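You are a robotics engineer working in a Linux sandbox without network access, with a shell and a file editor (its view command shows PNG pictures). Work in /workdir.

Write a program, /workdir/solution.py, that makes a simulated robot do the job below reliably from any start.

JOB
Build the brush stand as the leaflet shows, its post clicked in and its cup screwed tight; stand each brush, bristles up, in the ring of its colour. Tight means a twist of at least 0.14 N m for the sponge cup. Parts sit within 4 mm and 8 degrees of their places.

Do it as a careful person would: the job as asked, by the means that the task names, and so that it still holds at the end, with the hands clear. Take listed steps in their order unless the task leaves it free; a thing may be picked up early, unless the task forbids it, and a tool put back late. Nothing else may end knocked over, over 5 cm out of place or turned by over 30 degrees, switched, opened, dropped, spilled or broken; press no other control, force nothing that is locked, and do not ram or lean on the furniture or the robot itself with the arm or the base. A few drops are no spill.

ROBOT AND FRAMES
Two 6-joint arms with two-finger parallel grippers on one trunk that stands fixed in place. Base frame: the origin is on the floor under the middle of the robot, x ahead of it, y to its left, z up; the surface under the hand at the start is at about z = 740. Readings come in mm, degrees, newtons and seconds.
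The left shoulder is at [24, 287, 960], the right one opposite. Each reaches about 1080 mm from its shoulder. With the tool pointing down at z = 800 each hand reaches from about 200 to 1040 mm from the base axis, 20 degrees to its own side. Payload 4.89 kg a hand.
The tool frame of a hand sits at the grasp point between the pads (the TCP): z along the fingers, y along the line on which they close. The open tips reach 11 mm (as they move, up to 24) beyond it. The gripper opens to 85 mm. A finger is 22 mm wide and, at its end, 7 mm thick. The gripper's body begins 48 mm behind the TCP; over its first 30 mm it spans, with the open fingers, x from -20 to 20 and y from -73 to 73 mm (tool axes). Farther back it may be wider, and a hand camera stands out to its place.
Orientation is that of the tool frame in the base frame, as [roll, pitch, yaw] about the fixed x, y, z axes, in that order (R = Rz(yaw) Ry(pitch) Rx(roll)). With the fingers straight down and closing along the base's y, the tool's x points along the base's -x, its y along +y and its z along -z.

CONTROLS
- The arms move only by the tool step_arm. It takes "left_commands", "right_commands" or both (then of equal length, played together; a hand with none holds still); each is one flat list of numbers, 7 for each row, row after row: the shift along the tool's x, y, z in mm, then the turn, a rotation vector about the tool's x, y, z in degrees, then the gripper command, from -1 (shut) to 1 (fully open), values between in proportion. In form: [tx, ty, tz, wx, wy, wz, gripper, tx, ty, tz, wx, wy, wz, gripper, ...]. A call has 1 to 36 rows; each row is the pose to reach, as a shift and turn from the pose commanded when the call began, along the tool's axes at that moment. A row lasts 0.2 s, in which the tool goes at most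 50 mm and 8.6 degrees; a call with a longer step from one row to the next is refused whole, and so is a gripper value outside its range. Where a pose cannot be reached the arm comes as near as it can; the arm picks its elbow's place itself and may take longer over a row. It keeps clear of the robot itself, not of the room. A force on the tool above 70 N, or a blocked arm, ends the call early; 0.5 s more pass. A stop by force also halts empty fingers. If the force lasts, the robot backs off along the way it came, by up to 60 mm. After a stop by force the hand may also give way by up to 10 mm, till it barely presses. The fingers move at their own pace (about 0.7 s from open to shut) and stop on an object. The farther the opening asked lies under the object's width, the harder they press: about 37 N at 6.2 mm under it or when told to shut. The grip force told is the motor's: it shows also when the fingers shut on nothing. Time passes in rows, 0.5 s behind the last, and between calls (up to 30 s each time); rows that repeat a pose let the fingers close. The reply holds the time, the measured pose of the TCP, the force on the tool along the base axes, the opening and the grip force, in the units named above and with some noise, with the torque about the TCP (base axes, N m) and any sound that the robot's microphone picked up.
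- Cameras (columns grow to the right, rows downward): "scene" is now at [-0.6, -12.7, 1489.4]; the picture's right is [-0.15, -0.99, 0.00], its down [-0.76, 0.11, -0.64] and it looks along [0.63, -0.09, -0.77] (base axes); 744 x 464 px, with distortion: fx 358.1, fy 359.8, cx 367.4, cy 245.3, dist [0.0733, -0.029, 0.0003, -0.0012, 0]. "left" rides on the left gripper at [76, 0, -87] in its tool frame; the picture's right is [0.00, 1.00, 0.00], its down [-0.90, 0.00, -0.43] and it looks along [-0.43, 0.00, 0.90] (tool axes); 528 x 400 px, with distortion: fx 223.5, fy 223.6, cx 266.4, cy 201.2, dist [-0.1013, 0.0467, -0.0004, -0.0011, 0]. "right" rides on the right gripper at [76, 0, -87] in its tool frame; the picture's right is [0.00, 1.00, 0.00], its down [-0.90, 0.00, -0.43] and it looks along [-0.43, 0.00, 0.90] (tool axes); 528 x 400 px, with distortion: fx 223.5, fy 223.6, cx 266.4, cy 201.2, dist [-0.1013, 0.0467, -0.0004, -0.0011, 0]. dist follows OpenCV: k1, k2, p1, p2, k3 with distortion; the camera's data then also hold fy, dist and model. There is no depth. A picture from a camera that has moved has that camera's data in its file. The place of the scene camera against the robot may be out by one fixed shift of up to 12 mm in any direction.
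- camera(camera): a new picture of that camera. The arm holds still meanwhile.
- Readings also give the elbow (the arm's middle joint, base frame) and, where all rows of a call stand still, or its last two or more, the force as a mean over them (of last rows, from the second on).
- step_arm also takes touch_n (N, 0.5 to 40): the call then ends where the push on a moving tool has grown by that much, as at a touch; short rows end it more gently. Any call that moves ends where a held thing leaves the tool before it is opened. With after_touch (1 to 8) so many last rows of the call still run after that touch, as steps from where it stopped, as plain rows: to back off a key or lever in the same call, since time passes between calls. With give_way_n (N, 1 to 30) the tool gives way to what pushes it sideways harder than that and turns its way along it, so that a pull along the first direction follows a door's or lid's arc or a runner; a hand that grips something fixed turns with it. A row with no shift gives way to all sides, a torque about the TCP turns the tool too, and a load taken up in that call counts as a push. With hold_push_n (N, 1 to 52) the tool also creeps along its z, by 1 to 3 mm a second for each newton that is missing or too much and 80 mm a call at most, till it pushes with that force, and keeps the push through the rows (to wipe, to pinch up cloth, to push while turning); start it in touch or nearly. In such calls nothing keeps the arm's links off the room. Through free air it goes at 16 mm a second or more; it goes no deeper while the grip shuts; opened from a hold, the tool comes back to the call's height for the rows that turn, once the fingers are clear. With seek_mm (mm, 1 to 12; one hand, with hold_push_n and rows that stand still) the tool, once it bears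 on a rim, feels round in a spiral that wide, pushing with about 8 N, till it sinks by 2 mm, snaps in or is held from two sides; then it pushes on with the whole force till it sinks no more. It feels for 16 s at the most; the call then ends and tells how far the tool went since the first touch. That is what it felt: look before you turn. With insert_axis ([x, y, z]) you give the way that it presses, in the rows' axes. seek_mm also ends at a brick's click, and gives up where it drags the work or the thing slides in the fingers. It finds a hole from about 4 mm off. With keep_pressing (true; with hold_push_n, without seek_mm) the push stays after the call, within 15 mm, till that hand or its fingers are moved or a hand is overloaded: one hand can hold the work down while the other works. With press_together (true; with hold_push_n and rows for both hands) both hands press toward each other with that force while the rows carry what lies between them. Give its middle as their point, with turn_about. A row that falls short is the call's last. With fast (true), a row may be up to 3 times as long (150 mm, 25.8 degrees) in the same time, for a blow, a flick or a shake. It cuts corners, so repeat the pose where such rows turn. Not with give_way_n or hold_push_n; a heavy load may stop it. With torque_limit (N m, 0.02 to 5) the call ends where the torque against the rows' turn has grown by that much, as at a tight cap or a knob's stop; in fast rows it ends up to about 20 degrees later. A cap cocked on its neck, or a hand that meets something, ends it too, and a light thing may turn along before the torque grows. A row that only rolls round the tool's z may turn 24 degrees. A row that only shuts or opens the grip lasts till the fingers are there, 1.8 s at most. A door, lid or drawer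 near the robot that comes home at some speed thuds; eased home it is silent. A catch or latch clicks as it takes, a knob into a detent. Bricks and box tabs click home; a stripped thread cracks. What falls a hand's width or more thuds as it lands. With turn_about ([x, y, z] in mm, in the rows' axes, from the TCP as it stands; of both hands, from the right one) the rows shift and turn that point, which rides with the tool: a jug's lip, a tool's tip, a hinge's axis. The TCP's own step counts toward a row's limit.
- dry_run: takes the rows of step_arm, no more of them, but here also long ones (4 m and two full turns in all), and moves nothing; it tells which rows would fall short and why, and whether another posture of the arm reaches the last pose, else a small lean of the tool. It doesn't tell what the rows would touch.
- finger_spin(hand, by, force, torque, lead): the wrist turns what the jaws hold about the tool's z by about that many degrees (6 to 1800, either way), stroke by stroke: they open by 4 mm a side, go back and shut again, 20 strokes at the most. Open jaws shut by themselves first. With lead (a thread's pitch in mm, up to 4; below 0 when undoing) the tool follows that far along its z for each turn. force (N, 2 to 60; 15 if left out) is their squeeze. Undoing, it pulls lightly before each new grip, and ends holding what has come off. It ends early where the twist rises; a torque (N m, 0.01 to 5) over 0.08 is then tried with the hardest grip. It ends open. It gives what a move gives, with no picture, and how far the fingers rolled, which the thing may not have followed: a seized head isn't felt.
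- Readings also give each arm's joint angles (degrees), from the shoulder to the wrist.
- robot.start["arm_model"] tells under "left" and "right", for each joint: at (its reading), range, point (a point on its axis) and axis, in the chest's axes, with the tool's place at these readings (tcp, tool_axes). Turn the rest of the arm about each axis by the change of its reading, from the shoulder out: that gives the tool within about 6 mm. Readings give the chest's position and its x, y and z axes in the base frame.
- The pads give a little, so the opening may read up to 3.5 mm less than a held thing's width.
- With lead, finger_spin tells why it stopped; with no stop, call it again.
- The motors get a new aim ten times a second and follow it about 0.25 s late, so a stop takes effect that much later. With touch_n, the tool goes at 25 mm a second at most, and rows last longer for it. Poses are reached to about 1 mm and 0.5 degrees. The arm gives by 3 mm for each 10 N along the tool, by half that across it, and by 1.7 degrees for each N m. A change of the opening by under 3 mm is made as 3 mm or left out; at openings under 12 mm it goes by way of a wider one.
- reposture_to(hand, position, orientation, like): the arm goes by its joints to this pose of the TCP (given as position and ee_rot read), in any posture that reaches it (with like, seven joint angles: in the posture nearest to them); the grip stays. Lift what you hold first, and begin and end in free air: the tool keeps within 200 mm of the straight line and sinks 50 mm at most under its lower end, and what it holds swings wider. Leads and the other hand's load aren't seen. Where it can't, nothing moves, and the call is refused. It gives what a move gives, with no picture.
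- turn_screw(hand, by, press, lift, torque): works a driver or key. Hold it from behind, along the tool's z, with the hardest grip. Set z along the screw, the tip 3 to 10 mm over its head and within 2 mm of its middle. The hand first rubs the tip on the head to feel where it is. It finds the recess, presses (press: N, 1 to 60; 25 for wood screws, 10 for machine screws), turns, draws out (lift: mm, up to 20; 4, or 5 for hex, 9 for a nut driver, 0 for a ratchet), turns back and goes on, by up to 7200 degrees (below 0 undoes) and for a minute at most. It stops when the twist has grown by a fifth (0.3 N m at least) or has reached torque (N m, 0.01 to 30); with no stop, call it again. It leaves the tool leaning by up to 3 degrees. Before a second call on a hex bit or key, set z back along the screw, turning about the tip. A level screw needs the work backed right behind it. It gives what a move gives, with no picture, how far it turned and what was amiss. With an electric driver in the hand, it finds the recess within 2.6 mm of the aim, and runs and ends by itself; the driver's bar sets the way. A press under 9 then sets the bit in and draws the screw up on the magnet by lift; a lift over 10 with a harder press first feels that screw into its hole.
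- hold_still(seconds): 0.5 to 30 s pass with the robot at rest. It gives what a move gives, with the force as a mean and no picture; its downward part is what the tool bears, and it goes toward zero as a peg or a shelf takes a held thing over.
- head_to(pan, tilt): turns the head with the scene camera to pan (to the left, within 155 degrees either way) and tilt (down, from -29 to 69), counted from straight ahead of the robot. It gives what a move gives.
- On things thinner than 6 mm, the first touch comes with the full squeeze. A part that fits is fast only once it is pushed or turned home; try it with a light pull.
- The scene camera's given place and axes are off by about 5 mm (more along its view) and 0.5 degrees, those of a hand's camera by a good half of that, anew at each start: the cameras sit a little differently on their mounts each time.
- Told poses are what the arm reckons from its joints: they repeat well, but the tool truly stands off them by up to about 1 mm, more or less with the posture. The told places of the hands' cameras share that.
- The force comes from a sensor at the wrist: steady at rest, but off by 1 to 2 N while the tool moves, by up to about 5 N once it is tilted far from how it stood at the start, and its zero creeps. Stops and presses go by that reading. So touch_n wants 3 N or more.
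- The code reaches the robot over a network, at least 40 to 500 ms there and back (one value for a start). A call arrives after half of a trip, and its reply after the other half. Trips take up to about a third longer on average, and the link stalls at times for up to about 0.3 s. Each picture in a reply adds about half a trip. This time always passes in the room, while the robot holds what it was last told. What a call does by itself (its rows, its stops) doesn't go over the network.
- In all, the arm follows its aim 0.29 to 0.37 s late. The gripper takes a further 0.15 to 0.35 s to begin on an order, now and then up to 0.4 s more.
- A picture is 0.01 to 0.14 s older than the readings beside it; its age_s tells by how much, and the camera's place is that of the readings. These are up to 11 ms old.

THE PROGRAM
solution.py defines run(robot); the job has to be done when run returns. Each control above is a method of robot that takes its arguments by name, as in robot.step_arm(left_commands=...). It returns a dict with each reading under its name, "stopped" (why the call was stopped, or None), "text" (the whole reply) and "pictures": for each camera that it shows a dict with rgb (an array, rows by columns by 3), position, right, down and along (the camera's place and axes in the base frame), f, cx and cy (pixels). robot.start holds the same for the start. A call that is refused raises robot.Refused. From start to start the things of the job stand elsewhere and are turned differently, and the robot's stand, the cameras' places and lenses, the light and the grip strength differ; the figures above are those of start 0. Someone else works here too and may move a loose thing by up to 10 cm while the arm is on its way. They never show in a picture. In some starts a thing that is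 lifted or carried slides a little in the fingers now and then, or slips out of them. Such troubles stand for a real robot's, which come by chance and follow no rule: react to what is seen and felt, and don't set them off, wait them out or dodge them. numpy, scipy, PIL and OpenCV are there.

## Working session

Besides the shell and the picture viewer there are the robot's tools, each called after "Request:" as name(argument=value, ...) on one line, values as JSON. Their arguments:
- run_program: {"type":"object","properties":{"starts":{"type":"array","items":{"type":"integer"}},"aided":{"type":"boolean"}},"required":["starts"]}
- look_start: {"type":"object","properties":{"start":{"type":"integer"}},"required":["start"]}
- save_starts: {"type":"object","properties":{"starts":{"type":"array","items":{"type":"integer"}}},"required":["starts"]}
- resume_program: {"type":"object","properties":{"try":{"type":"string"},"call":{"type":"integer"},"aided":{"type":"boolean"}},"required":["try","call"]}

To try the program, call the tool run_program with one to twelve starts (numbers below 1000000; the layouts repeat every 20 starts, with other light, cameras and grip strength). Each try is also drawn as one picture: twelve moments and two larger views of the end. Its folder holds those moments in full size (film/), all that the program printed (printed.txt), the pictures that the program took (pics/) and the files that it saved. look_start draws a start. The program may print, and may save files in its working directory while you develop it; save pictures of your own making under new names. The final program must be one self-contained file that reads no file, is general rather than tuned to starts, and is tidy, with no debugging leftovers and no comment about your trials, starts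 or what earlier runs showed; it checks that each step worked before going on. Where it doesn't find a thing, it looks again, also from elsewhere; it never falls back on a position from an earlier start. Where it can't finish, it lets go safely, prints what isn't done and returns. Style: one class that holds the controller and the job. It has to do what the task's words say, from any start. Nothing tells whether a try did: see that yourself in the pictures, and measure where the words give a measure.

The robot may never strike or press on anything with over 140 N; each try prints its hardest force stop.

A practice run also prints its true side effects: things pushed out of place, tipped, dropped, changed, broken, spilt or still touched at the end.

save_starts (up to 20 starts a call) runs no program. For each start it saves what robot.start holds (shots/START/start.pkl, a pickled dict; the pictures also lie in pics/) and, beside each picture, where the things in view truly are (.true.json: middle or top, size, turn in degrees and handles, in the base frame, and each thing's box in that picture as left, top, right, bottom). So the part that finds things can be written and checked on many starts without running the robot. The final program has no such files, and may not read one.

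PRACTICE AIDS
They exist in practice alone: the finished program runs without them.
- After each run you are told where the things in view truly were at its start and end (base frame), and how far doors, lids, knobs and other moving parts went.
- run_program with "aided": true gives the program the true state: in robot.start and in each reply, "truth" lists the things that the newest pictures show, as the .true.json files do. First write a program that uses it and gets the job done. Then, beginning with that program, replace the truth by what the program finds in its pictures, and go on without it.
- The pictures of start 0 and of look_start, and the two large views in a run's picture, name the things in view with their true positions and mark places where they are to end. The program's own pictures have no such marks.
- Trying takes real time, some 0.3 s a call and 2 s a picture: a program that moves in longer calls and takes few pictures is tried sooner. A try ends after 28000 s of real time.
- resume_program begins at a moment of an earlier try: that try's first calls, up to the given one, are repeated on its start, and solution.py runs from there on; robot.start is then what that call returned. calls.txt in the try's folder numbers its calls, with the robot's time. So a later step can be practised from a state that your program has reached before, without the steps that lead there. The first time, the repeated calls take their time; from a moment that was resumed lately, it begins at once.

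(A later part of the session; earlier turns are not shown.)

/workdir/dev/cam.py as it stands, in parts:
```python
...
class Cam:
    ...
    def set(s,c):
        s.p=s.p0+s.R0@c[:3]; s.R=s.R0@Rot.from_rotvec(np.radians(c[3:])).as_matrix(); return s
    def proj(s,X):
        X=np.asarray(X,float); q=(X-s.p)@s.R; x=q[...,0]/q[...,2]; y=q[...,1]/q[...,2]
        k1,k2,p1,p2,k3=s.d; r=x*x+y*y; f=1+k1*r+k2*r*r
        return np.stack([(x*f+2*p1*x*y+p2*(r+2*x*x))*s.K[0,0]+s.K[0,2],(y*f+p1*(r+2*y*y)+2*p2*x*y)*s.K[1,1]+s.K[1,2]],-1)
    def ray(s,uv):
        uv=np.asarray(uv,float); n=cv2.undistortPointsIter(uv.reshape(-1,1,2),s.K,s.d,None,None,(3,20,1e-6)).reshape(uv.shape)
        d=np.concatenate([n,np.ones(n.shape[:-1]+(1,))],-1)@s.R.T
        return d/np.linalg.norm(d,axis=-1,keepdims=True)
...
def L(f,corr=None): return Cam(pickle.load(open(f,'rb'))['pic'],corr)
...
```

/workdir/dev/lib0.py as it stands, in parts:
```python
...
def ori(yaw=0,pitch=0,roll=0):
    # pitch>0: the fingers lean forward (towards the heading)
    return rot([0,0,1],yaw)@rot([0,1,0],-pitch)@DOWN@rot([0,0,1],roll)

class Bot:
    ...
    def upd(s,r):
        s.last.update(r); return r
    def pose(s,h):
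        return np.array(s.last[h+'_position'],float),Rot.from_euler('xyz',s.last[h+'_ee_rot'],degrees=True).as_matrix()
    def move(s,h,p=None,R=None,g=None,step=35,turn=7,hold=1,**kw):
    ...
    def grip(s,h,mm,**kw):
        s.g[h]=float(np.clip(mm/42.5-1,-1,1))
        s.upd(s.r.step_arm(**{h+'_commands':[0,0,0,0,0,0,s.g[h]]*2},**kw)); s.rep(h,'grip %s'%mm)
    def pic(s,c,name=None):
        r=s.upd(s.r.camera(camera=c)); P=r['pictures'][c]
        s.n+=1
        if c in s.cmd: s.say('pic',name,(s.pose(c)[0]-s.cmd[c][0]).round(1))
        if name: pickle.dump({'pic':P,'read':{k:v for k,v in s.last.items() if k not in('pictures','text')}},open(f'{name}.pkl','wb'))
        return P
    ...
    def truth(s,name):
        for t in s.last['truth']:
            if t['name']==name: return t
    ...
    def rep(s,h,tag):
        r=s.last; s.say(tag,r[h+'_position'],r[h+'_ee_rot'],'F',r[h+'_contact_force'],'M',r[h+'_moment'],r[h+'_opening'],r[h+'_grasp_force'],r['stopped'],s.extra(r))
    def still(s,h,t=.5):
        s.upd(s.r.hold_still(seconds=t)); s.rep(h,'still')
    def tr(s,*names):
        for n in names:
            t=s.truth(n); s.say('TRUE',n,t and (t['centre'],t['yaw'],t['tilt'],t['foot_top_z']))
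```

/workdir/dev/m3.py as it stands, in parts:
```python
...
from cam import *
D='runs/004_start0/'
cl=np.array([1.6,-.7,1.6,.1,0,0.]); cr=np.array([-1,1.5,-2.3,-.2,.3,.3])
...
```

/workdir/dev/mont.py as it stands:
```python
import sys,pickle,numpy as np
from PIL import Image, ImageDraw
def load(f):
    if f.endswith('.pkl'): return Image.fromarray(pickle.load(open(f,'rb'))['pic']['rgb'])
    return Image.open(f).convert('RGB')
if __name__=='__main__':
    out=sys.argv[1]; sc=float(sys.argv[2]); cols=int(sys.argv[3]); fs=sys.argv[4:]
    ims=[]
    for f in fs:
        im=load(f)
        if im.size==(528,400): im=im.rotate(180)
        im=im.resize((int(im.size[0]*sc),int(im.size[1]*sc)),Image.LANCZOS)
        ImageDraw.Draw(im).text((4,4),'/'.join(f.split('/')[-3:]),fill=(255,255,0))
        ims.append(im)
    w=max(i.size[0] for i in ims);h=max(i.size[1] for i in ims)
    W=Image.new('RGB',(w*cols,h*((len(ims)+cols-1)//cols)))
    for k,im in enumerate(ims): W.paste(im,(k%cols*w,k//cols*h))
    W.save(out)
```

View /workdir/pics/a.png

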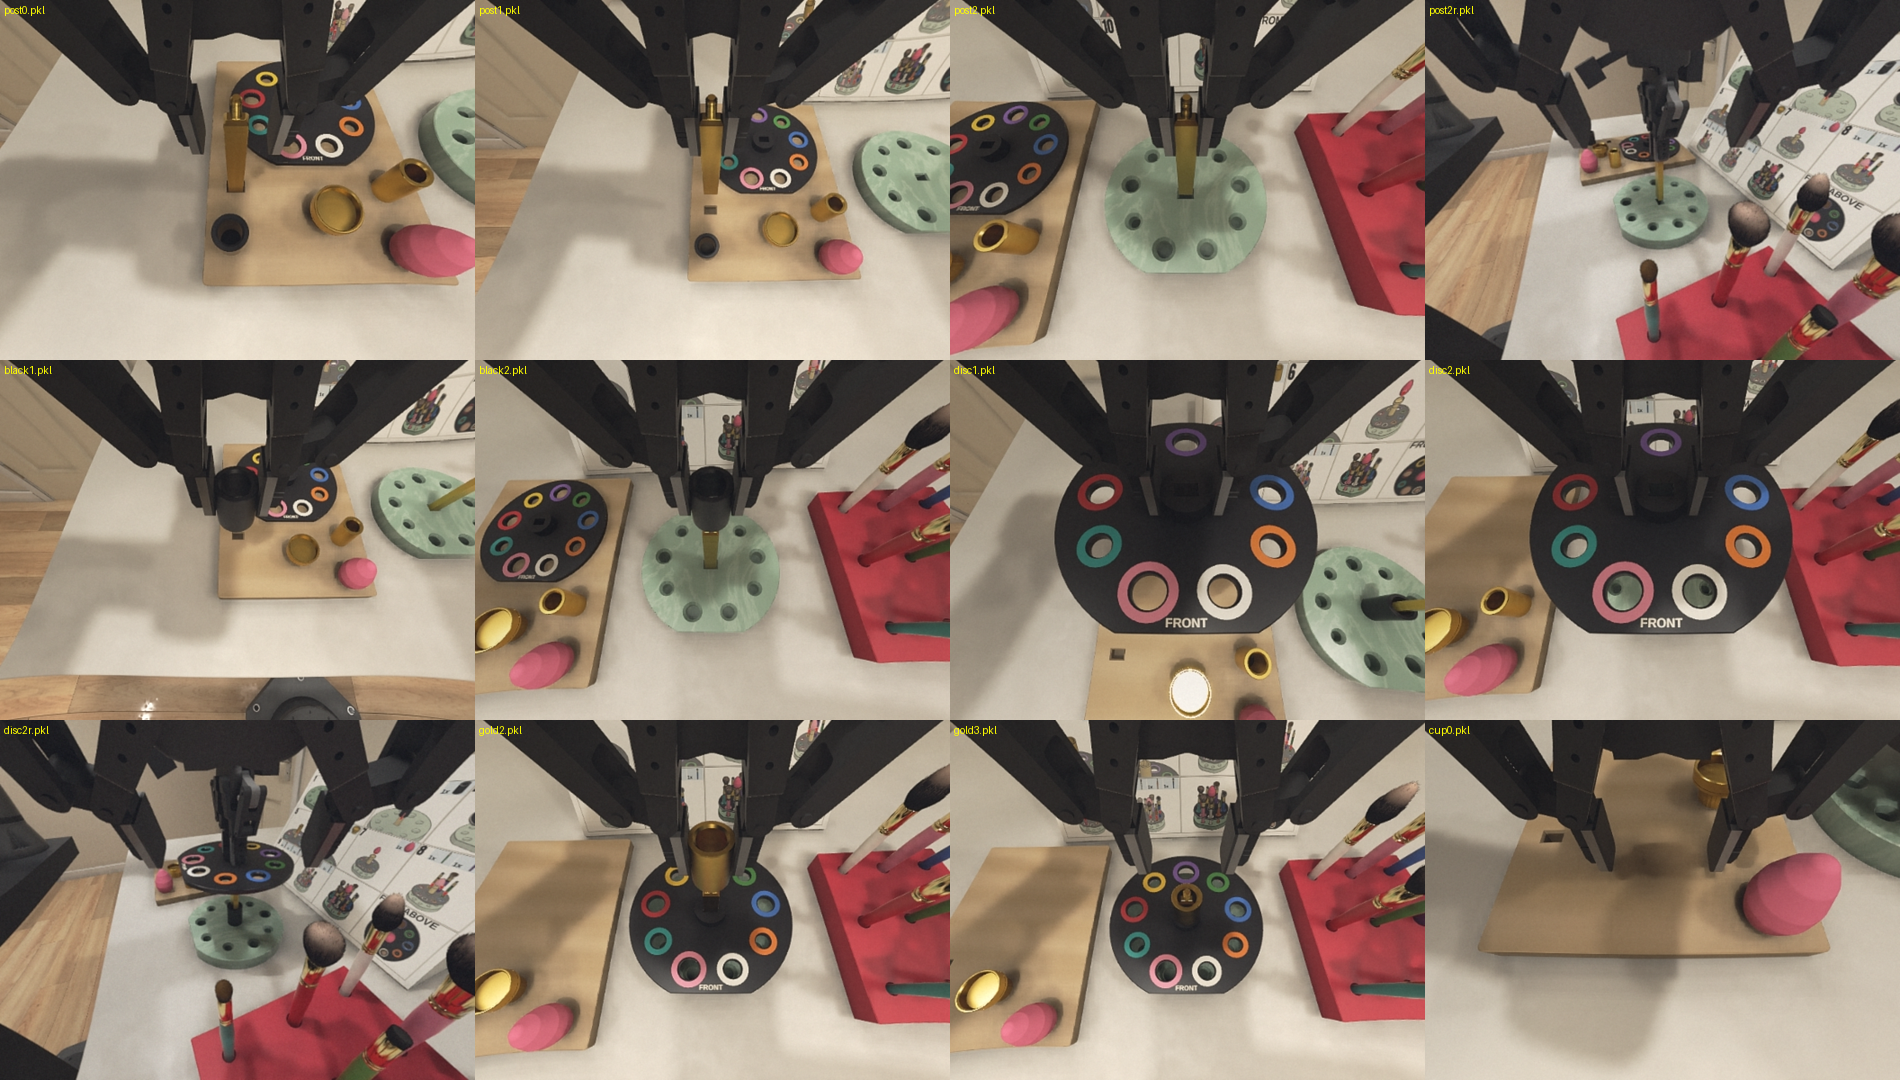

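```bash
cd /workdir
awk '$2>114 && $2<122' runs/005_start0/calls.txt; cat > dev/e4.py <<'EOF'
def run(robot):
    b=Bot(robot); h='left'; C=np.array([572,-50.])
    def pick(name,xy,z,op,cl,up,yaw=0):
        b.move(h,[*xy,up],ori(yaw),g=op/42.5-1); b.move(h,[*xy,z],step=20); b.pic(h,name+'0'); b.grip(h,cl); b.move(h,[*xy,up],step=20); b.still(h); b.pic(h,name+'1')
    def leave(name,op,full,z=960):
        b.grip(h,op); b.move(h,[*C,z]); b.pic('right',name+'r'); b.pic(h,name+'3'); b.tr(full)
    for z in (930,890,860,830):
        b.move(h,[495,178,z],ori()); b.pic(h); b.tr('sponge cup')
    xy=b.truth('sponge cup')['centre'][:2]
    pick('cup',xy,790,60,0,930)
    b.move(h,[*C,930]); b.move(h,[*C,910]); b.pic(h,'cup2'); b.pic('right','cup2r')
    b.move(h,[*C,875],step=3,touch_n=4); b.still(h); b.pic('right','cup2s'); b.tr('sponge cup')
    for i in range(8):
        t=time.time()
        r=b.upd(robot.finger_spin(hand=h,by=360,force=15,torque=0.2,lead=1.5)); b.rep(h,'spin %.0f'%(time.time()-t)); b.cmd[h]=b.pose(h)
        b.g[h]=b.last['left_opening']/42.5-1
        b.pic('right','cup2t'); b.tr('sponge cup','marble foot')
        if r['stopped']: break
    leave('cup',60,'sponge cup')
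    pick('egg',(463,113),792,60,34,960,yaw=0)
    b.move(h,[*C,960]); b.pic(h,'egg2'); b.pic('right','egg2r')
    b.move(h,[*C,900],step=3,touch_n=3); b.still(h); b.pic('right','egg2s'); b.tr('blending egg')
    leave('egg',55,'blending egg',1000)
EOF
cat dev/lib0.py dev/e4.py > solution.py
```

```text
74 115.7 s step_arm
75 116.0 s camera
76 116.4 s camera
77 119.0 s step_arm
78 121.7 s step_arm
```

Request:
resume_program(try="005_start0", call=76, aided=true)

```text
start 0: the program ran to its end; ended at 314 s after 53 calls; force stops 0; side effects: none; picture: runs/006_start0/film.png
truly, at the start (base frame, mm): black sleeve middle [475.0, 265.0, 774.0], turned -143.0 degrees; guide disc middle [630.0, 183.0, 766.0], turned -90.0 degrees; gold sleeve middle [521.0, 113.0, 776.0], turned -90.0 degrees; blending egg middle [463.0, 113.0, 783.0], turned -90.0 degrees; pink powder brush middle [650.0, -292.0, 832.0], turned -86.0 degrees; teal crease brush middle [496.0, -242.0, 820.0], turned -86.0 degrees; red blush brush middle [571.0, -237.0, 828.0], turned -86.0 degrees; yellow shadow brush middle [504.0, -362.0, 818.0], turned -86.0 degrees; purple buffing brush middle [579.0, -357.0, 826.0], turned -86.0 degrees; green brow brush middle [575.0, -297.0, 816.0], turned -86.0 degrees; blue contour brush middle [654.0, -352.0, 828.0], turned -86.0 degrees; orange smudge brush middle [500.0, -302.0, 816.0], turned -86.0 degrees; white highlight brush middle [645.0, -232.0, 830.0], turned -86.0 degrees; gold post middle [525.0, 261.0, 805.0], turned -90.0 degrees; sponge cup middle [495.0, 178.0, 769.0], turned -90.0 degrees; brush block middle [574.0, -297.0, 758.0], turned -86.0 degrees
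truly, at the end (base frame, mm): guide disc middle [576.0, -50.0, 808.0], turned -90.0 degrees; gold sleeve middle [572.0, -50.0, 838.0], turned -90.0 degrees; blending egg middle [573.0, -50.0, 904.0], turned -90.0 degrees; pink powder brush middle [650.0, -292.0, 832.0], turned -86.0 degrees; teal crease brush middle [496.0, -242.0, 820.0], turned -86.0 degrees; red blush brush middle [571.0, -237.0, 828.0], turned -86.0 degrees; yellow shadow brush middle [504.0, -362.0, 818.0], turned -86.0 degrees; purple buffing brush middle [579.0, -357.0, 826.0], turned -86.0 degrees; green brow brush middle [575.0, -297.0, 816.0], turned -86.0 degrees; blue contour brush middle [654.0, -352.0, 828.0], turned -86.0 degrees; orange smudge brush middle [500.0, -302.0, 816.0], turned -86.0 degrees; white highlight brush middle [645.0, -232.0, 830.0], turned -86.0 degrees; sponge cup middle [572.0, -50.0, 872.0], turned 80.0 degrees; brush block middle [574.0, -297.0, 758.0], turned -86.0 degrees; marble foot middle [576.0, -50.0, 751.0], turned -90.0 degrees; brush stand leaflet middle [840.0, -38.0, 873.0], turned -88.0 degrees
```

```bash
cd /workdir/runs/006*; grep -v " pic " log.txt | grep -v "930.\] err" | cut -c1-300;  python3 ../../dev/mont.py ../../pics/a.png 0.9 4 cup0.pkl cup2.pkl cup2s.pkl cup3.pkl egg0.pkl egg2.pkl egg3.pkl eggr.pkl
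```

```text
119.0 TRUE sponge cup ([495.0, 178.0, 769.0], -90.0, 0, [756.0, 783.0])
121.0 move left [495. 178. 890.] err [ 0.6 -0.9  0.2] [0.  0.1 0. ] F [-0.1, -0.4, 0.8] M [0.07, -0.05, 0.01] 44.9 0.1 None []
121.0 TRUE sponge cup ([495.0, 178.0, 769.0], -90.0, 0, [756.0, 783.0])
122.7 move left [495. 178. 860.] err [ 0.  -0.7  0. ] [0.  0.1 0. ] F [0.5, 0.2, 0.5] M [-0.03, 0.07, 0.02] 44.9 0.1 None []
122.7 TRUE sponge cup ([495.0, 178.0, 769.0], -90.0, 0, [756.0, 783.0])
124.4 move left [495. 178. 830.] err [ 0.2 -0.6  0. ] [ 0.1  0.1 -0. ] F [0.0, -0.2, 0.7] M [0.01, -0.02, 0.02] 44.9 0.0 None []
124.4 TRUE sponge cup ([563.0, 128.0, 769.0], -102.0, 0, [756.0, 783.0])
129.2 move left [563. 128. 790.] err [ 0.1 -0.6 -0.4] [0.  0.1 0. ] F [-0.2, 0.1, 0.1] M [-0.02, -0.03, 0.02] 59.7 0.0 None []
131.4 grip 0 [563.1, 127.4, 789.7] [180.0, 0.0, -180.0] F [-0.5, -0.3, 0.1] M [0.03, -0.07, 0.0] 39.9 37.0 None []
135.2 still [563.6, 127.4, 929.1] [180.0, -0.1, -180.0] F [-0.5, -0.1, -1.0] M [0.02, -0.08, -0.01] 39.9 36.8 None []
139.2 move left [572. -50. 910.] err [ 0.5 -0.4 -0.1] [0.  0.1 0. ] F [0.3, 0.0, -0.2] M [0.0, 0.02, 0.01] 39.9 37.2 None []
142.0 move left [572. -50. 875.] err [ 0.7 -0.6 24.7] [ 0.1  0.1 -0. ] F [-0.4, 0.4, 1.3] M [0.01, 0.02, 0.01] 39.9 37.2 stopped in row 6 (left hand): the force on the tool changed by as much as was asked; the commanded pose now lies on the row's line, as far along as the tool got ["stopped in row 6
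143.3 still [572.7, -50.6, 899.7] [179.9, -0.1, -180.0] F [-0.5, 0.1, 0.5] M [0.03, -0.01, 0.01] 39.9 36.9 None []
143.3 TRUE sponge cup ([573.0, -51.0, 879.0], -102.0, 0, [866.0, 893.0])
164.1 spin 15 [572.0, -50.0, 898.2] [179.9, 0.1, -0.1] F [-0.4, -0.3, 0.2] M [0.04, -0.06, 0.0] 60.1 0.0 None ['fingers rolled: 360.0', 'strokes: 3']
164.1 TRUE sponge cup ([572.0, -50.0, 875.0], -102.0, 0, [862.0, 889.0])
164.1 TRUE marble foot ([576.0, -50.0, 751.0], -90.0, 0, [740.0, 762.0])
194.6 spin 21 [571.5, -49.9, 897.2] [-179.7, 0.2, 0.0] F [-0.4, 0.1, -0.2] M [-0.03, -0.07, 0.01] 60.1 0.1 None ['fingers rolled: 360.0', 'strokes: 3']
194.6 TRUE sponge cup ([572.0, -50.0, 874.0], -102.0, 0, [861.0, 888.0])
194.6 TRUE marble foot ([576.0, -50.0, 751.0], -90.0, 0, [740.0, 762.0])
225.1 spin 20 [571.7, -50.1, 897.0] [179.9, -0.3, -0.2] F [-0.2, 0.0, 0.2] M [0.01, -0.05, 0.0] 60.1 0.1 None ['fingers rolled: 360.0', 'strokes: 3']
225.1 TRUE sponge cup ([572.0, -50.0, 873.0], -102.0, 0, [860.0, 887.0])
225.1 TRUE marble foot ([576.0, -50.0, 751.0], -90.0, 0, [740.0, 762.0])
255.8 spin 25 [572.0, -50.0, 897.2] [-179.9, -0.1, -0.4] F [-0.3, -0.5, -0.1] M [0.06, -0.05, 0.01] 60.4 0.1 None ['fingers rolled: 360.0', 'strokes: 3']
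255.8 TRUE sponge cup ([572.0, -50.0, 872.0], -103.0, 0, [859.0, 886.0])
255.8 TRUE marble foot ([576.0, -50.0, 751.0], -90.0, 0, [740.0, 762.0])
282.1 spin 19 [571.9, -50.1, 896.9] [-179.9, 0.0, 62.8] F [-0.7, -0.6, 0.4] M [0.09, -0.11, 0.02] 60.4 0.0 the twist at the wrist rose to the torque asked for ['fingers rolled: 130.0', 'strokes: 3', 'stopped: the twist at the wrist rose to the torque asked for']
282.1 TRUE sponge cup ([572.0, -50.0, 872.0], 80.0, 0, [859.0, 886.0])
282.1 TRUE marble foot ([576.0, -50.0, 751.0], -90.0, 0, [740.0, 762.0])
283.9 grip 60 [571.9, -50.1, 897.0] [-179.9, 0.0, 62.8] F [-0.7, -0.7, 0.3] M [0.1, -0.11, 0.03] 60.4 0.0 None []
285.4 move left [572. -50. 960.] err [ 0.  -0.1  0.1] [0. 0. 0.] F [-0.2, -0.5, 0.0] M [0.07, -0.04, 0.01] 60.4 0.1 None []
285.4 TRUE sponge cup ([572.0, -50.0, 872.0], 80.0, 0, [859.0, 886.0])
290.8 move left [463. 113. 960.] err [ 0.3 -0.5  0.2] [-0.2  0.  -0.1] F [0.1, -1.0, -0.1] M [0.11, -0.02, 0.0] 60.4 0.1 None []
293.7 move left [463. 113. 792.] err [-1.  -0.2  0.3] [-0.2  0.  -0.2] F [-1.0, -0.4, 0.4] M [0.05, -0.15, 0.02] 60.4 0.0 None []
296.0 grip 34 [462.0, 112.8, 792.4] [-179.8, 0.0, -179.7] F [-0.4, -0.2, 0.9] M [0.04, -0.08, 0.01] 34.6 2.5 None []
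298.8 move left [463. 113. 960.] err [-0.3 -0.3  0.8] [-0.2 -0.   0.3] F [-0.6, -0.5, -0.8] M [0.06, -0.11, 0.0] 34.6 1.8 None []
300.1 still [462.8, 112.6, 960.7] [-179.8, 0.0, -179.7] F [-0.6, -0.6, -0.7] M [0.09, -0.11, 0.01] 34.6 2.0 None []
302.9 move left [572. -50. 960.] err [ 0.1  0.2 -0.3] [-0.2 -0.   0.3] F [-0.5, -0.7, -0.3] M [0.1, -0.09, 0.02] 34.6 1.6 None []
308.1 move left [572. -50. 900.] err [ 0.  -0.1 13.1] [-0.2 -0.   0.3] F [-0.4, -0.5, 0.2] M [0.06, -0.08, 0.02] 34.3 2.5 stopped in row 18 (left hand): the force on the tool changed by as much as was asked; the commanded pose now lies on the row's line, as far along as the tool got ["stopped in row
309.4 still [572.0, -50.1, 913.3] [-179.8, 0.0, -179.7] F [-0.5, -0.6, 0.2] M [0.08, -0.1, 0.01] 34.3 1.9 None []
309.4 TRUE blending egg ([573.0, -50.0, 905.0], -90.0, 0, [878.0, 932.0])
311.7 grip 55 [572.0, -50.2, 913.3] [-179.8, 0.0, -179.7] F [-0.7, -0.6, 0.2] M [0.09, -0.12, 0.02] 55.1 0.0 None []
313.4 move left [ 572.  -50. 1000.] err [0.1 0.  0.7] [0. 0. 0.] F [-0.3, -0.4, -0.6] M [0.06, -0.07, 0.0] 55.1 0.3 None []
313.4 TRUE blending egg ([573.0, -50.0, 904.0], -90.0, 0, [877.0, 931.0])
```

View /workdir/pics/a.png

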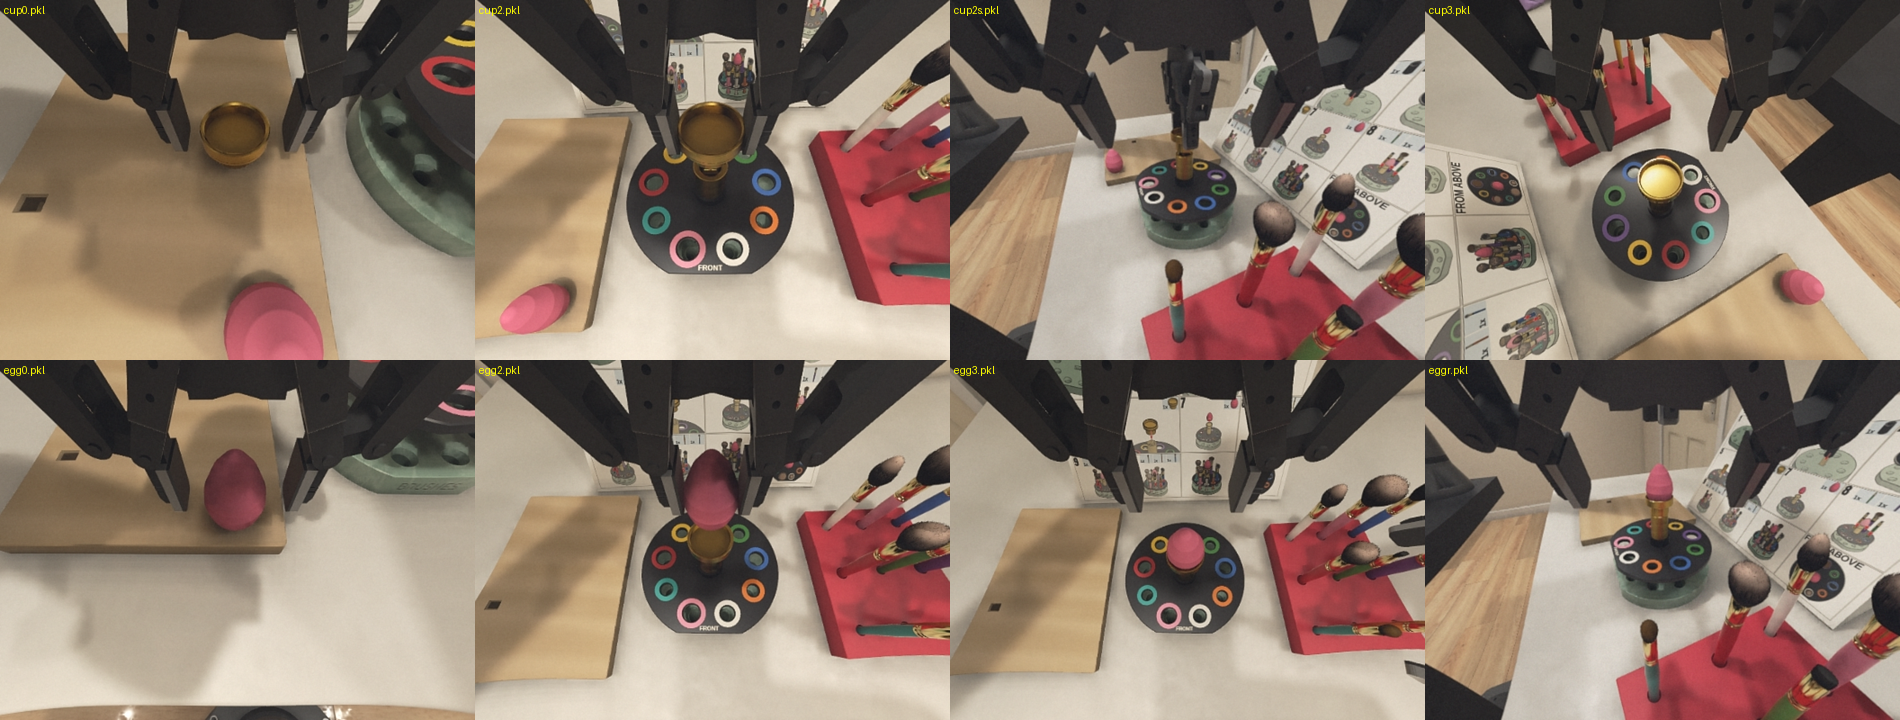

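```bash
cd /workdir
cat > dev/m4.py <<'EOF'
import sys; sys.path.insert(0,'dev')
from cam import *
D='runs/004_start0/'
ims=[L(D+f+'.pkl').rgb for f in 'cd0 cd1 cd2 cd3 cd4 cd5 cb0 cb1 cb2 cb3 egg cup'.split()]
m=np.percentile(np.array(ims),75,axis=0)
m=(255*(m/255)**.6).astype(np.uint8)
S=6; im=cv2.resize(m[220:400,255:528],None,fx=S,fy=S,interpolation=cv2.INTER_CUBIC)
for u in range(260,528,20):
    im[::4,int((u-255+.5)*S)]=(255,0,0); cv2.putText(im,str(u),(int((u-255)*S),12),0,.5,(0,0,255))
for v in range(220,400,20):
    im[int((v-220+.5)*S),::4]=(255,0,0); cv2.putText(im,str(v),(0,int((v-220)*S)),0,.5,(0,0,255))
cv2.imwrite('pics/a.png',im[...,::-1])
EOF
python3 dev/m4.py
```

```text
(no output)
```

View /workdir/pics/a.png

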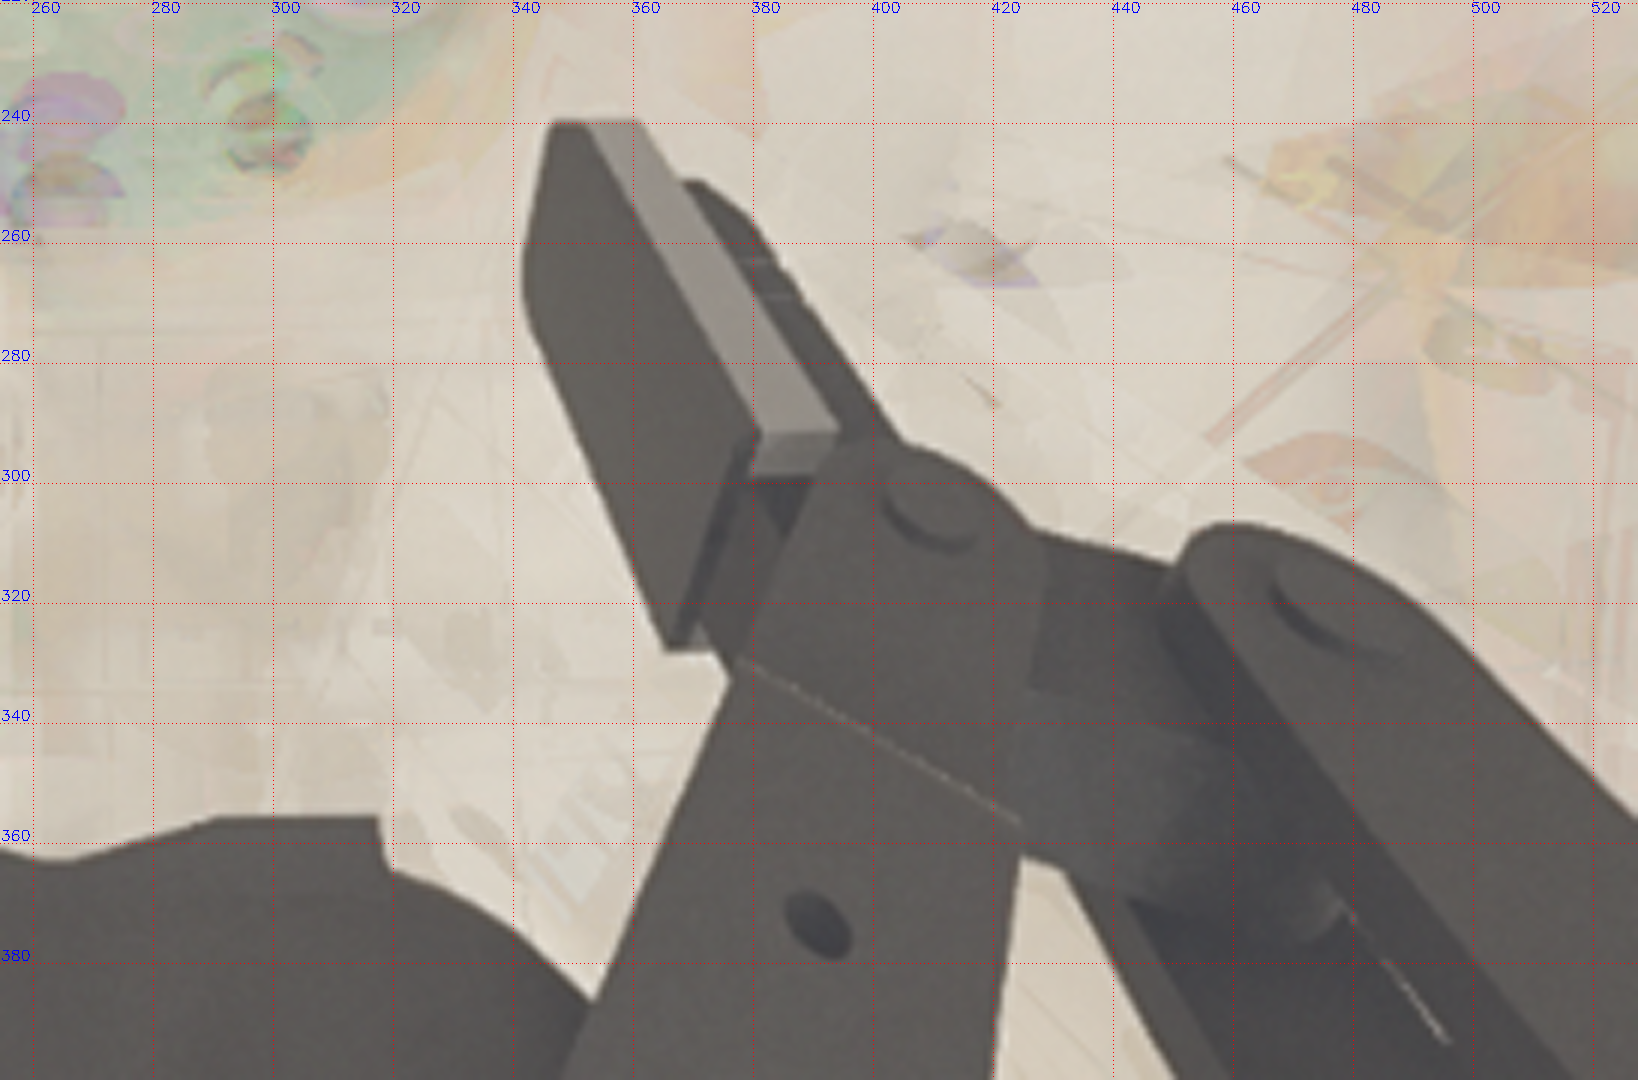

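Request:
save_starts(starts=[20,21,22,23,24,25,26,27,28,29,30,31,32,33,34,35,36,37,38,39])

```text
shots/20: start.pkl, pics/000_scene.true.json, pics/000_right.true.json, pics/000_left.true.json
shots/21: start.pkl, pics/000_scene.true.json, pics/000_right.true.json, pics/000_left.true.json
shots/22: start.pkl, pics/000_scene.true.json, pics/000_right.true.json, pics/000_left.true.json
shots/23: start.pkl, pics/000_scene.true.json, pics/000_right.true.json, pics/000_left.true.json
shots/24: start.pkl, pics/000_scene.true.json, pics/000_right.true.json, pics/000_left.true.json
shots/25: start.pkl, pics/000_scene.true.json, pics/000_right.true.json, pics/000_left.true.json
shots/26: start.pkl, pics/000_scene.true.json, pics/000_right.true.json, pics/000_left.true.json
shots/27: start.pkl, pics/000_scene.true.json, pics/000_right.true.json, pics/000_left.true.json
shots/28: start.pkl, pics/000_scene.true.json, pics/000_right.true.json, pics/000_left.true.json
shots/29: start.pkl, pics/000_scene.true.json, pics/000_right.true.json, pics/000_left.true.json
shots/30: start.pkl, pics/000_scene.true.json, pics/000_right.true.json, pics/000_left.true.json
shots/31: start.pkl, pics/000_scene.true.json, pics/000_right.true.json, pics/000_left.true.json
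shots/32: start.pkl, pics/000_scene.true.json, pics/000_right.true.json, pics/000_left.true.json
shots/33: start.pkl, pics/000_scene.true.json, pics/000_right.true.json, pics/000_left.true.json
shots/34: start.pkl, pics/000_scene.true.json, pics/000_right.true.json, pics/000_left.true.json
shots/35: start.pkl, pics/000_scene.true.json, pics/000_right.true.json, pics/000_left.true.json
shots/36: start.pkl, pics/000_scene.true.json, pics/000_right.true.json, pics/000_left.true.json
shots/37: start.pkl, pics/000_scene.true.json, pics/000_right.true.json, pics/000_left.true.json
shots/38: start.pkl, pics/000_scene.true.json, pics/000_right.true.json, pics/000_left.true.json
shots/39: start.pkl, pics/000_scene.true.json, pics/000_right.true.json, pics/000_left.true.json
```

Request:
save_starts(starts=[40,41,42,43,44,45,46,47,48,49,50,51,52,53,54,55,56,57,58,59])

```text
shots/40: start.pkl, pics/000_scene.true.json, pics/000_right.true.json, pics/000_left.true.json
shots/41: start.pkl, pics/000_scene.true.json, pics/000_right.true.json, pics/000_left.true.json
shots/42: start.pkl, pics/000_scene.true.json, pics/000_right.true.json, pics/000_left.true.json
shots/43: start.pkl, pics/000_scene.true.json, pics/000_right.true.json, pics/000_left.true.json
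shots/44: start.pkl, pics/000_scene.true.json, pics/000_right.true.json, pics/000_left.true.json
shots/45: start.pkl, pics/000_scene.true.json, pics/000_right.true.json, pics/000_left.true.json
shots/46: start.pkl, pics/000_scene.true.json, pics/000_right.true.json, pics/000_left.true.json
shots/47: start.pkl, pics/000_scene.true.json, pics/000_right.true.json, pics/000_left.true.json
shots/48: start.pkl, pics/000_scene.true.json, pics/000_right.true.json, pics/000_left.true.json
shots/49: start.pkl, pics/000_scene.true.json, pics/000_right.true.json, pics/000_left.true.json
shots/50: start.pkl, pics/000_scene.true.json, pics/000_right.true.json, pics/000_left.true.json
shots/51: start.pkl, pics/000_scene.true.json, pics/000_right.true.json, pics/000_left.true.json
shots/52: start.pkl, pics/000_scene.true.json, pics/000_right.true.json, pics/000_left.true.json
shots/53: start.pkl, pics/000_scene.true.json, pics/000_right.true.json, pics/000_left.true.json
shots/54: start.pkl, pics/000_scene.true.json, pics/000_right.true.json, pics/000_left.true.json
shots/55: start.pkl, pics/000_scene.true.json, pics/000_right.true.json, pics/000_left.true.json
shots/56: start.pkl, pics/000_scene.true.json, pics/000_right.true.json, pics/000_left.true.json
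shots/57: start.pkl, pics/000_scene.true.json, pics/000_right.true.json, pics/000_left.true.json
shots/58: start.pkl, pics/000_scene.true.json, pics/000_right.true.json, pics/000_left.true.json
shots/59: start.pkl, pics/000_scene.true.json, pics/000_right.true.json, pics/000_left.true.json
```

```bash
cd /workdir; cat > dev/m5.py <<'EOF'
import sys; sys.path.insert(0,'dev')
from cam import *
from scipy.optimize import least_squares
from scipy.sparse import lil_matrix
np.set_printoptions(precision=2,suppress=True,linewidth=170)
def toolcam(P):
    Q=dict(P); Q.update(position=[76,0,-87],right=[0,1,0],down=[-.9026,0,-.4305],along=[-.4305,0,.9026]); return Cam(Q)
c0=toolcam(pickle.load(open('runs/004_start0/cd0.pkl','rb'))['pic']).set(np.array([1.6,-.7,1.6,.1,0,0.]))
# px a, px b (dark side on the right hand of a->b in image), axis, value
S=[((348,239.4),(360,239.4),2,11),((341.9,261),(345.9,241.5),1,42.6),((364.5,325.5),(343.5,275),1,42.6),((354.5,384),(375,335.5),0,19.5),
   ((292,355.4),(316,355.4),0,30),((270,361.8),(289,356),0,30),((497,325.5),(520,349),0,15),((389,271),(402,289.5),0,8),((429,308.3),(448,313.5),0,10)]
def back(px,ax,v):
    d=c0.ray(np.array(px,float)); return c0.p+d*(v-c0.p[ax])/d[ax]
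E0=np.array([[back(a,ax,v),back(b,ax,v)] for a,b,ax,v in S]); print(E0.reshape(-1,6))
cams=[]
for s in range(60):
    d=pickle.load(open(f'shots/{s}/start.pkl','rb'))
    for h in('left','right'): cams.append(toolcam(d['pictures'][h]))
t=np.linspace(0,1,8)[:,None]
def pts(E):
    X=(E[:,None,0]*(1-t)+E[:,None,1]*t).reshape(-1,3); T=np.repeat(E[:,1]-E[:,0],len(t),0); m=np.array([1,-1,1])
    return np.vstack([X,X*m]),np.vstack([T,-T*m])
def find(c,X,T,reach):
    g=cv2.GaussianBlur(c.rgb.astype(np.float32).mean(2),(0,0),.6)
    u=c.proj(X); d=c.proj(X+T*.01)-u; d/=np.linalg.norm(d,axis=1,keepdims=True); n=np.stack([d[:,1],-d[:,0]],1)
    k=np.arange(-reach-1,reach+1.01,.25); P=(u[:,None]+k[None,:,None]*n[:,None]).astype(np.float32)
    v=cv2.remap(g,P[...,0],P[...,1],cv2.INTER_LINEAR); gr=v[:,8:]-v[:,:-8]; kk=k[4:-4]
    j=gr.argmax(1); w=np.clip(gr-.6*gr.max(1,keepdims=True),0,None)*(abs(kk[None]-kk[j][:,None])<1.6)
    return u+((w*kk).sum(1)/(w.sum(1)+1e-9))[:,None]*n,n,(gr.max(1)>25)&(u[:,0]>3)&(u[:,0]<524)&(u[:,1]<396)
sig=np.array([3,3,3,.3,.3,.3])
def solve(c,E,y,reaches):
    X,T=pts(E)
    for r in reaches:
        e,n,ok=find(c.set(y),X,T,r)
        q=least_squares(lambda y:np.r_[((c.set(y).proj(X)-e)*n).sum(1)*ok/.3,y/sig*.5],y,loss='cauchy',f_scale=max(1,r/2)); y=q.x
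    return y,(e,n,ok),np.median(abs(q.fun[:-6][ok]))*.3
def coarse(c,E):
    X,T=pts(E); g=cv2.GaussianBlur(c.rgb.astype(np.float32).mean(2),(0,0),1.2); best=(-1,)
    c.set(np.zeros(6)); u=c.proj(X); d=c.proj(X+T*.01)-u; d/=np.linalg.norm(d,axis=1,keepdims=True); n=np.stack([d[:,1],-d[:,0]],1)
    G=np.stack(np.meshgrid(*[np.arange(-9,9.1,.75)]*3),-1).reshape(-1,3)
    u=c.proj(X[None]-(G@c.R0.T)[:,None]); sm=lambda P:cv2.remap(g,P[...,0].astype(np.float32),P[...,1].astype(np.float32),cv2.INTER_LINEAR,borderMode=cv2.BORDER_REPLICATE)
    sc=np.clip(sm(u+2*n)-sm(u-2*n),-20,60).sum(1)
    return np.r_[G[sc.argmax()],0,0,0]
E=E0.copy(); Y=np.array([coarse(c,E) for c in cams])
for it in range(3):
    R=[solve(c,E,y,[3,2,2]) for c,y in zip(cams,Y)]; Y=np.array([r[0] for r in R]); print('res',np.percentile([r[2] for r in R],[10,50,90,100]))
    N=len(cams); M=len(R[0][1][0])
    def f(x):
        E=x[:54].reshape(-1,2,3); X,T=pts(E); Y=x[54:].reshape(-1,6)
        pr=(E-E0)/4
        for i,(a,b,ax,v) in enumerate(S):
            if i<4: pr[i,:,ax]*=[2,100,100,100][i]
        along=((E-E0)*((E0[:,1]-E0[:,0])/np.linalg.norm(E0[:,1]-E0[:,0],axis=1,keepdims=True))[:,None]).sum(2)
        return np.concatenate([np.r_[np.tanh(((c.set(y).proj(X)-r[1][0])*r[1][1]).sum(1)/.6)*r[1][2],y/sig] for c,y,r in zip(cams,Y,R)]+[pr.ravel(),along.ravel()*.3])
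    x=np.r_[E.ravel(),Y.ravel()]
    for k in range(4):
        f0=f(x); J=lil_matrix((len(f0),len(x)))
        for i in range(54):
            d=np.zeros(len(x)); d[i]=1e-3; J[:,i]=((f(x+d)-f0)/1e-3)[:,None]
        for i in range(6):
            d=np.zeros(len(x)); d[54+i::6]=1e-3; df=(f(x+d)-f0)/1e-3
            for c in range(N): J[c*(M+6):(c+1)*(M+6),54+c*6+i]=df[c*(M+6):(c+1)*(M+6),None]
        J=J.tocsr(); x=x-.7*np.linalg.solve((J.T@J).toarray(),J.T@f0)
    E=x[:54].reshape(-1,2,3); Y=x[54:].reshape(-1,6)
    print(Y.mean(0),Y.std(0),abs(Y).max(0))
print(E.reshape(-1,6)); print(Y[:2]); np.save('dev/E.npy',E)
EOF
time python3 dev/m5.py
```

```text
[[  7.89  44.74  11.     7.79  51.31  11.  ]
 [ -4.42  42.6    8.34   8.57  42.6    8.21]
 [ -9.21  42.6  -26.86  -9.27  42.6    2.79]
 [ 19.5   21.1  -60.46  19.5   30.48 -49.52]
 [ 30.     6.71 -59.94  30.    11.5  -60.01]
 [ 30.     2.33 -61.13  30.     6.11 -60.05]
 [ 15.    70.76 -43.73  15.    69.96 -49.69]
 [  8.    55.24 -13.3    8.    55.42 -23.79]
 [ 10.    58.89 -34.25  10.    64.1  -36.39]]
res [0.25 0.34 0.57 0.89]
[ 0.24 -0.96 -0.01  0.03  0.07 -0.02] [1.41 1.56 3.07 0.26 0.21 0.17] [4.2  4.28 7.76 0.83 0.57 0.58]
res [0.11 0.17 0.23 0.28]
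[ 0.26 -0.95 -0.16  0.03  0.08 -0.  ] [1.53 1.6  3.18 0.18 0.19 0.17] [3.87 4.88 7.97 0.49 0.69 0.56]
res [0.09 0.13 0.18 0.28]
[ 0.22 -0.84 -0.15  0.03  0.09 -0.01] [1.53 1.62 3.2  0.15 0.18 0.18] [3.8  4.94 7.77 0.41 0.78 0.58]
[[ 11.94  45.92   7.41  10.86  52.24   8.58]
 [ -4.16  42.59  10.99   9.01  42.59  10.74]
 [-10.02  42.59 -27.01  -9.89  42.59   2.59]
 [ 19.49  25.57 -53.67  19.49  33.95 -43.86]
 [ 13.54   5.69 -50.    13.65  11.94 -49.96]
 [ 30.6    3.8  -60.51  28.64   4.29 -58.9 ]
 [ 13.54  72.69 -43.74  13.66  71.99 -48.49]
 [  9.16  54.89 -13.01   9.06  55.01 -23.53]
 [  9.75  58.36 -32.32   9.84  64.34 -34.46]]
[[ 0.45 -1.76  1.35  0.2   0.11 -0.09]
 [-1.22 -0.59 -1.39 -0.09  0.16  0.33]]
real	0m31.131s
user	0m27.946s
sys	0m4.047s
```

```bash
cd /workdir && python3 - <<'EOF'
s=open('dev/m5.py').read()
s=s.replace("((270,361.8),(289,356),0,30),","((324,366),(338,373.5),0,30),").replace("((292,355.4),(316,355.4),0,30)","((292,355.4),(316,355.4),0,14)")
s=s.replace("[2,100,100,100][i]","[2,10,10,4][i]").replace("+[pr.ravel(),along.ravel()*.3])","+[pr.ravel(),along.ravel()*.3])")
s=s.replace("for it in range(3):","for it in range(6):").replace("x=x-.7*","x=x-.9*").replace("y/sig] for","(y+3*Y0)/sig] for").replace("    def f(x):","    Y0=Y.mean(0)\n    def f(x):").replace("[3,3,3,.3,.3,.3]","[1.6,1.6,3.2,.25,.25,.25]")
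s=s.replace("(y+3*Y0)/sig","(y+.7*Y0)/sig")
open('dev/m5.py','w').write(s)
EOF
python3 dev/m5.py | tail -15
```

```text
res [0.09 0.12 0.15 0.2 ]
[ 0.23  0.07  0.37  0.05  0.08 -0.01] [1.54 1.64 3.23 0.16 0.17 0.17] [3.87 4.11 7.57 0.42 0.58 0.55]
res [0.09 0.11 0.16 0.3 ]
[ 0.28  0.01  0.1  -0.    0.06 -0.01] [1.64 1.61 3.18 0.18 0.18 0.17] [4.21 4.1  7.5  0.69 0.6  0.54]
[[ 11.39  45.62   6.9    9.44  51.7    8.76]
 [ -3.81  41.98   9.43   8.98  42.24   9.75]
 [-10.37  42.31 -27.68  -9.88  42.13   1.83]
 [ 17.76  30.22 -48.33  18.12  31.53 -46.85]
 [ 13.04   8.67 -50.32  12.82  15.   -50.21]
 [ 22.33  13.71 -56.97  22.29  14.39 -57.22]
 [ 12.54  73.02 -42.24  12.74  72.06 -48.12]
 [  8.23  54.92 -13.48   7.93  55.18 -23.85]
 [  9.66  58.44 -33.32   9.44  63.97 -35.16]]
[[ 0.45 -0.82  1.56  0.23  0.11 -0.1 ]
 [-1.25  0.24 -1.14 -0.14  0.17  0.32]]
```

```bash
cd /workdir && python3 - <<'EOF'
s=open('dev/m5.py').read()
a=s.index("E=E0.copy()")
s=s[:a]+'''
def mk(q):
    return np.array([[[q[0],46,q[1]],[q[0],51,q[1]]],[[-3,q[2],q[3]],[8,q[2],q[3]]],[[q[4],q[5],-26],[q[4],q[5],1]],[[q[6],25,q[7]],[q[6],33,q[8]]],
      [[q[9],7,q[10]],[q[9],14,q[10]]],[[q[11],q[12],-42],[q[11],q[13],-48]],[[q[14],q[15],-13],[q[14],q[16],-23]],[[q[17],59,q[18]],[q[17],64,q[19]]]])
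q=np.array([10.5,8,42.3,10,-10.3,42.3,18,-54,-44.7,13,-50.3,12.6,73,72.1,8.2,54.9,55.2,9.6,-33.5,-35.2]); q0=q.copy()
E=mk(q); Y=np.array([coarse(c,E) for c in cams]); nq=len(q)
for it in range(5):
    R=[solve(c,E,y,[3,2,2]) for c,y in zip(cams,Y)]; Y=np.array([r[0] for r in R]); print('res',np.percentile([r[2] for r in R],[10,50,90,100]))
    N=len(cams); M=len(R[0][1][0])
    def res(x):
        X,T=pts(mk(x[:nq])); return [((c.set(y).proj(X)-r[1][0])*r[1][1]).sum(1)*r[1][2] for c,y,r in zip(cams,x[nq:].reshape(-1,6),R)]
    x=np.r_[q,Y.ravel()]
    for k in range(3):
        W=[1/np.sqrt(1+(v/.3)**2)/.5 for v in res(x)]
        sq=np.full(nq,4.); sq[[2,5]]=.2
        def f(x): return np.concatenate([np.r_[v*w,y/sig] for v,w,y in zip(res(x),W,x[nq:].reshape(-1,6))]+[(x[:nq]-q0)/sq])
        f0=f(x); J=lil_matrix((len(f0),len(x)))
        for i in range(nq):
            d=np.zeros(len(x)); d[i]=1e-3; J[:,i]=((f(x+d)-f0)/1e-3)[:,None]
        for i in range(6):
            d=np.zeros(len(x)); d[nq+i::6]=1e-3; df=(f(x+d)-f0)/1e-3
            for c in range(N): J[c*(M+6):(c+1)*(M+6),nq+c*6+i]=df[c*(M+6):(c+1)*(M+6),None]
        J=J.tocsr(); x=x-np.linalg.solve((J.T@J).toarray(),J.T@f0)
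    q=x[:nq]; E=mk(q); Y=x[nq:].reshape(-1,6)
    print(Y.mean(0),Y.std(0),abs(Y).max(0))
print(E.reshape(-1,6)); print(Y[:2]); np.save('dev/E.npy',E)
print(np.corrcoef(Y.T))
print(np.median(np.array(res(x)),0).reshape(2,8,8).round(2)[:,:,[0,3,7]].transpose(1,0,2).reshape(8,6))
'''
open('dev/m5.py','w').write(s)
EOF
python3 dev/m5.py | tail -27
```

```text
[ 0.26  0.   -0.03 -0.01  0.07 -0.01] [1.59 1.66 3.26 0.13 0.16 0.18] [4.16 4.25 7.79 0.45 0.54 0.55]
res [0.07 0.1  0.12 0.17]
[ 0.26  0.   -0.03 -0.01  0.07 -0.01] [1.59 1.66 3.25 0.13 0.16 0.18] [4.12 4.25 7.78 0.45 0.61 0.55]
[[ 11.07  46.     7.09  11.07  51.     7.09]
 [ -3.    42.1    9.49   8.    42.1    9.49]
 [ -9.84  42.11 -26.    -9.84  42.11   1.  ]
 [ 16.88  25.   -54.5   16.88  33.   -45.14]
 [ 11.45   7.   -49.5   11.45  14.   -49.5 ]
 [ 12.86  72.79 -42.    12.86  72.02 -48.  ]
 [  8.23  54.97 -13.     8.23  54.98 -23.  ]
 [  8.39  59.   -32.1    8.39  64.   -34.04]]
[[ 0.46 -0.98  1.54  0.13  0.11 -0.09]
 [-1.3   0.29 -1.3  -0.11  0.2   0.31]]
[[ 1.   -0.12  0.05  0.11  0.15  0.03]
 [-0.12  1.   -0.13 -0.22  0.11  0.1 ]
 [ 0.05 -0.13  1.    0.12 -0.15 -0.01]
 [ 0.11 -0.22  0.12  1.   -0.02 -0.1 ]
 [ 0.15  0.11 -0.15 -0.02  1.   -0.12]
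 [ 0.03  0.1  -0.01 -0.1  -0.12  1.  ]]
[[-0.06  0.    0.   -0.08 -0.04  0.  ]
 [-0.04 -0.06  0.03  0.03  0.03  0.14]
 [-0.08 -0.05 -0.    0.06  0.03  0.1 ]
 [ 0.01  0.03  0.   -0.06 -0.01  0.  ]
 [ 0.63 -0.02 -0.01  0.62 -0.03 -0.04]
 [-0.05 -0.06 -0.02  0.07  0.06  0.03]
 [ 0.05 -0.    0.01  0.01 -0.02 -0.  ]
 [-0.4   0.13 -0.   -0.45 -0.01 -0.11]]
```

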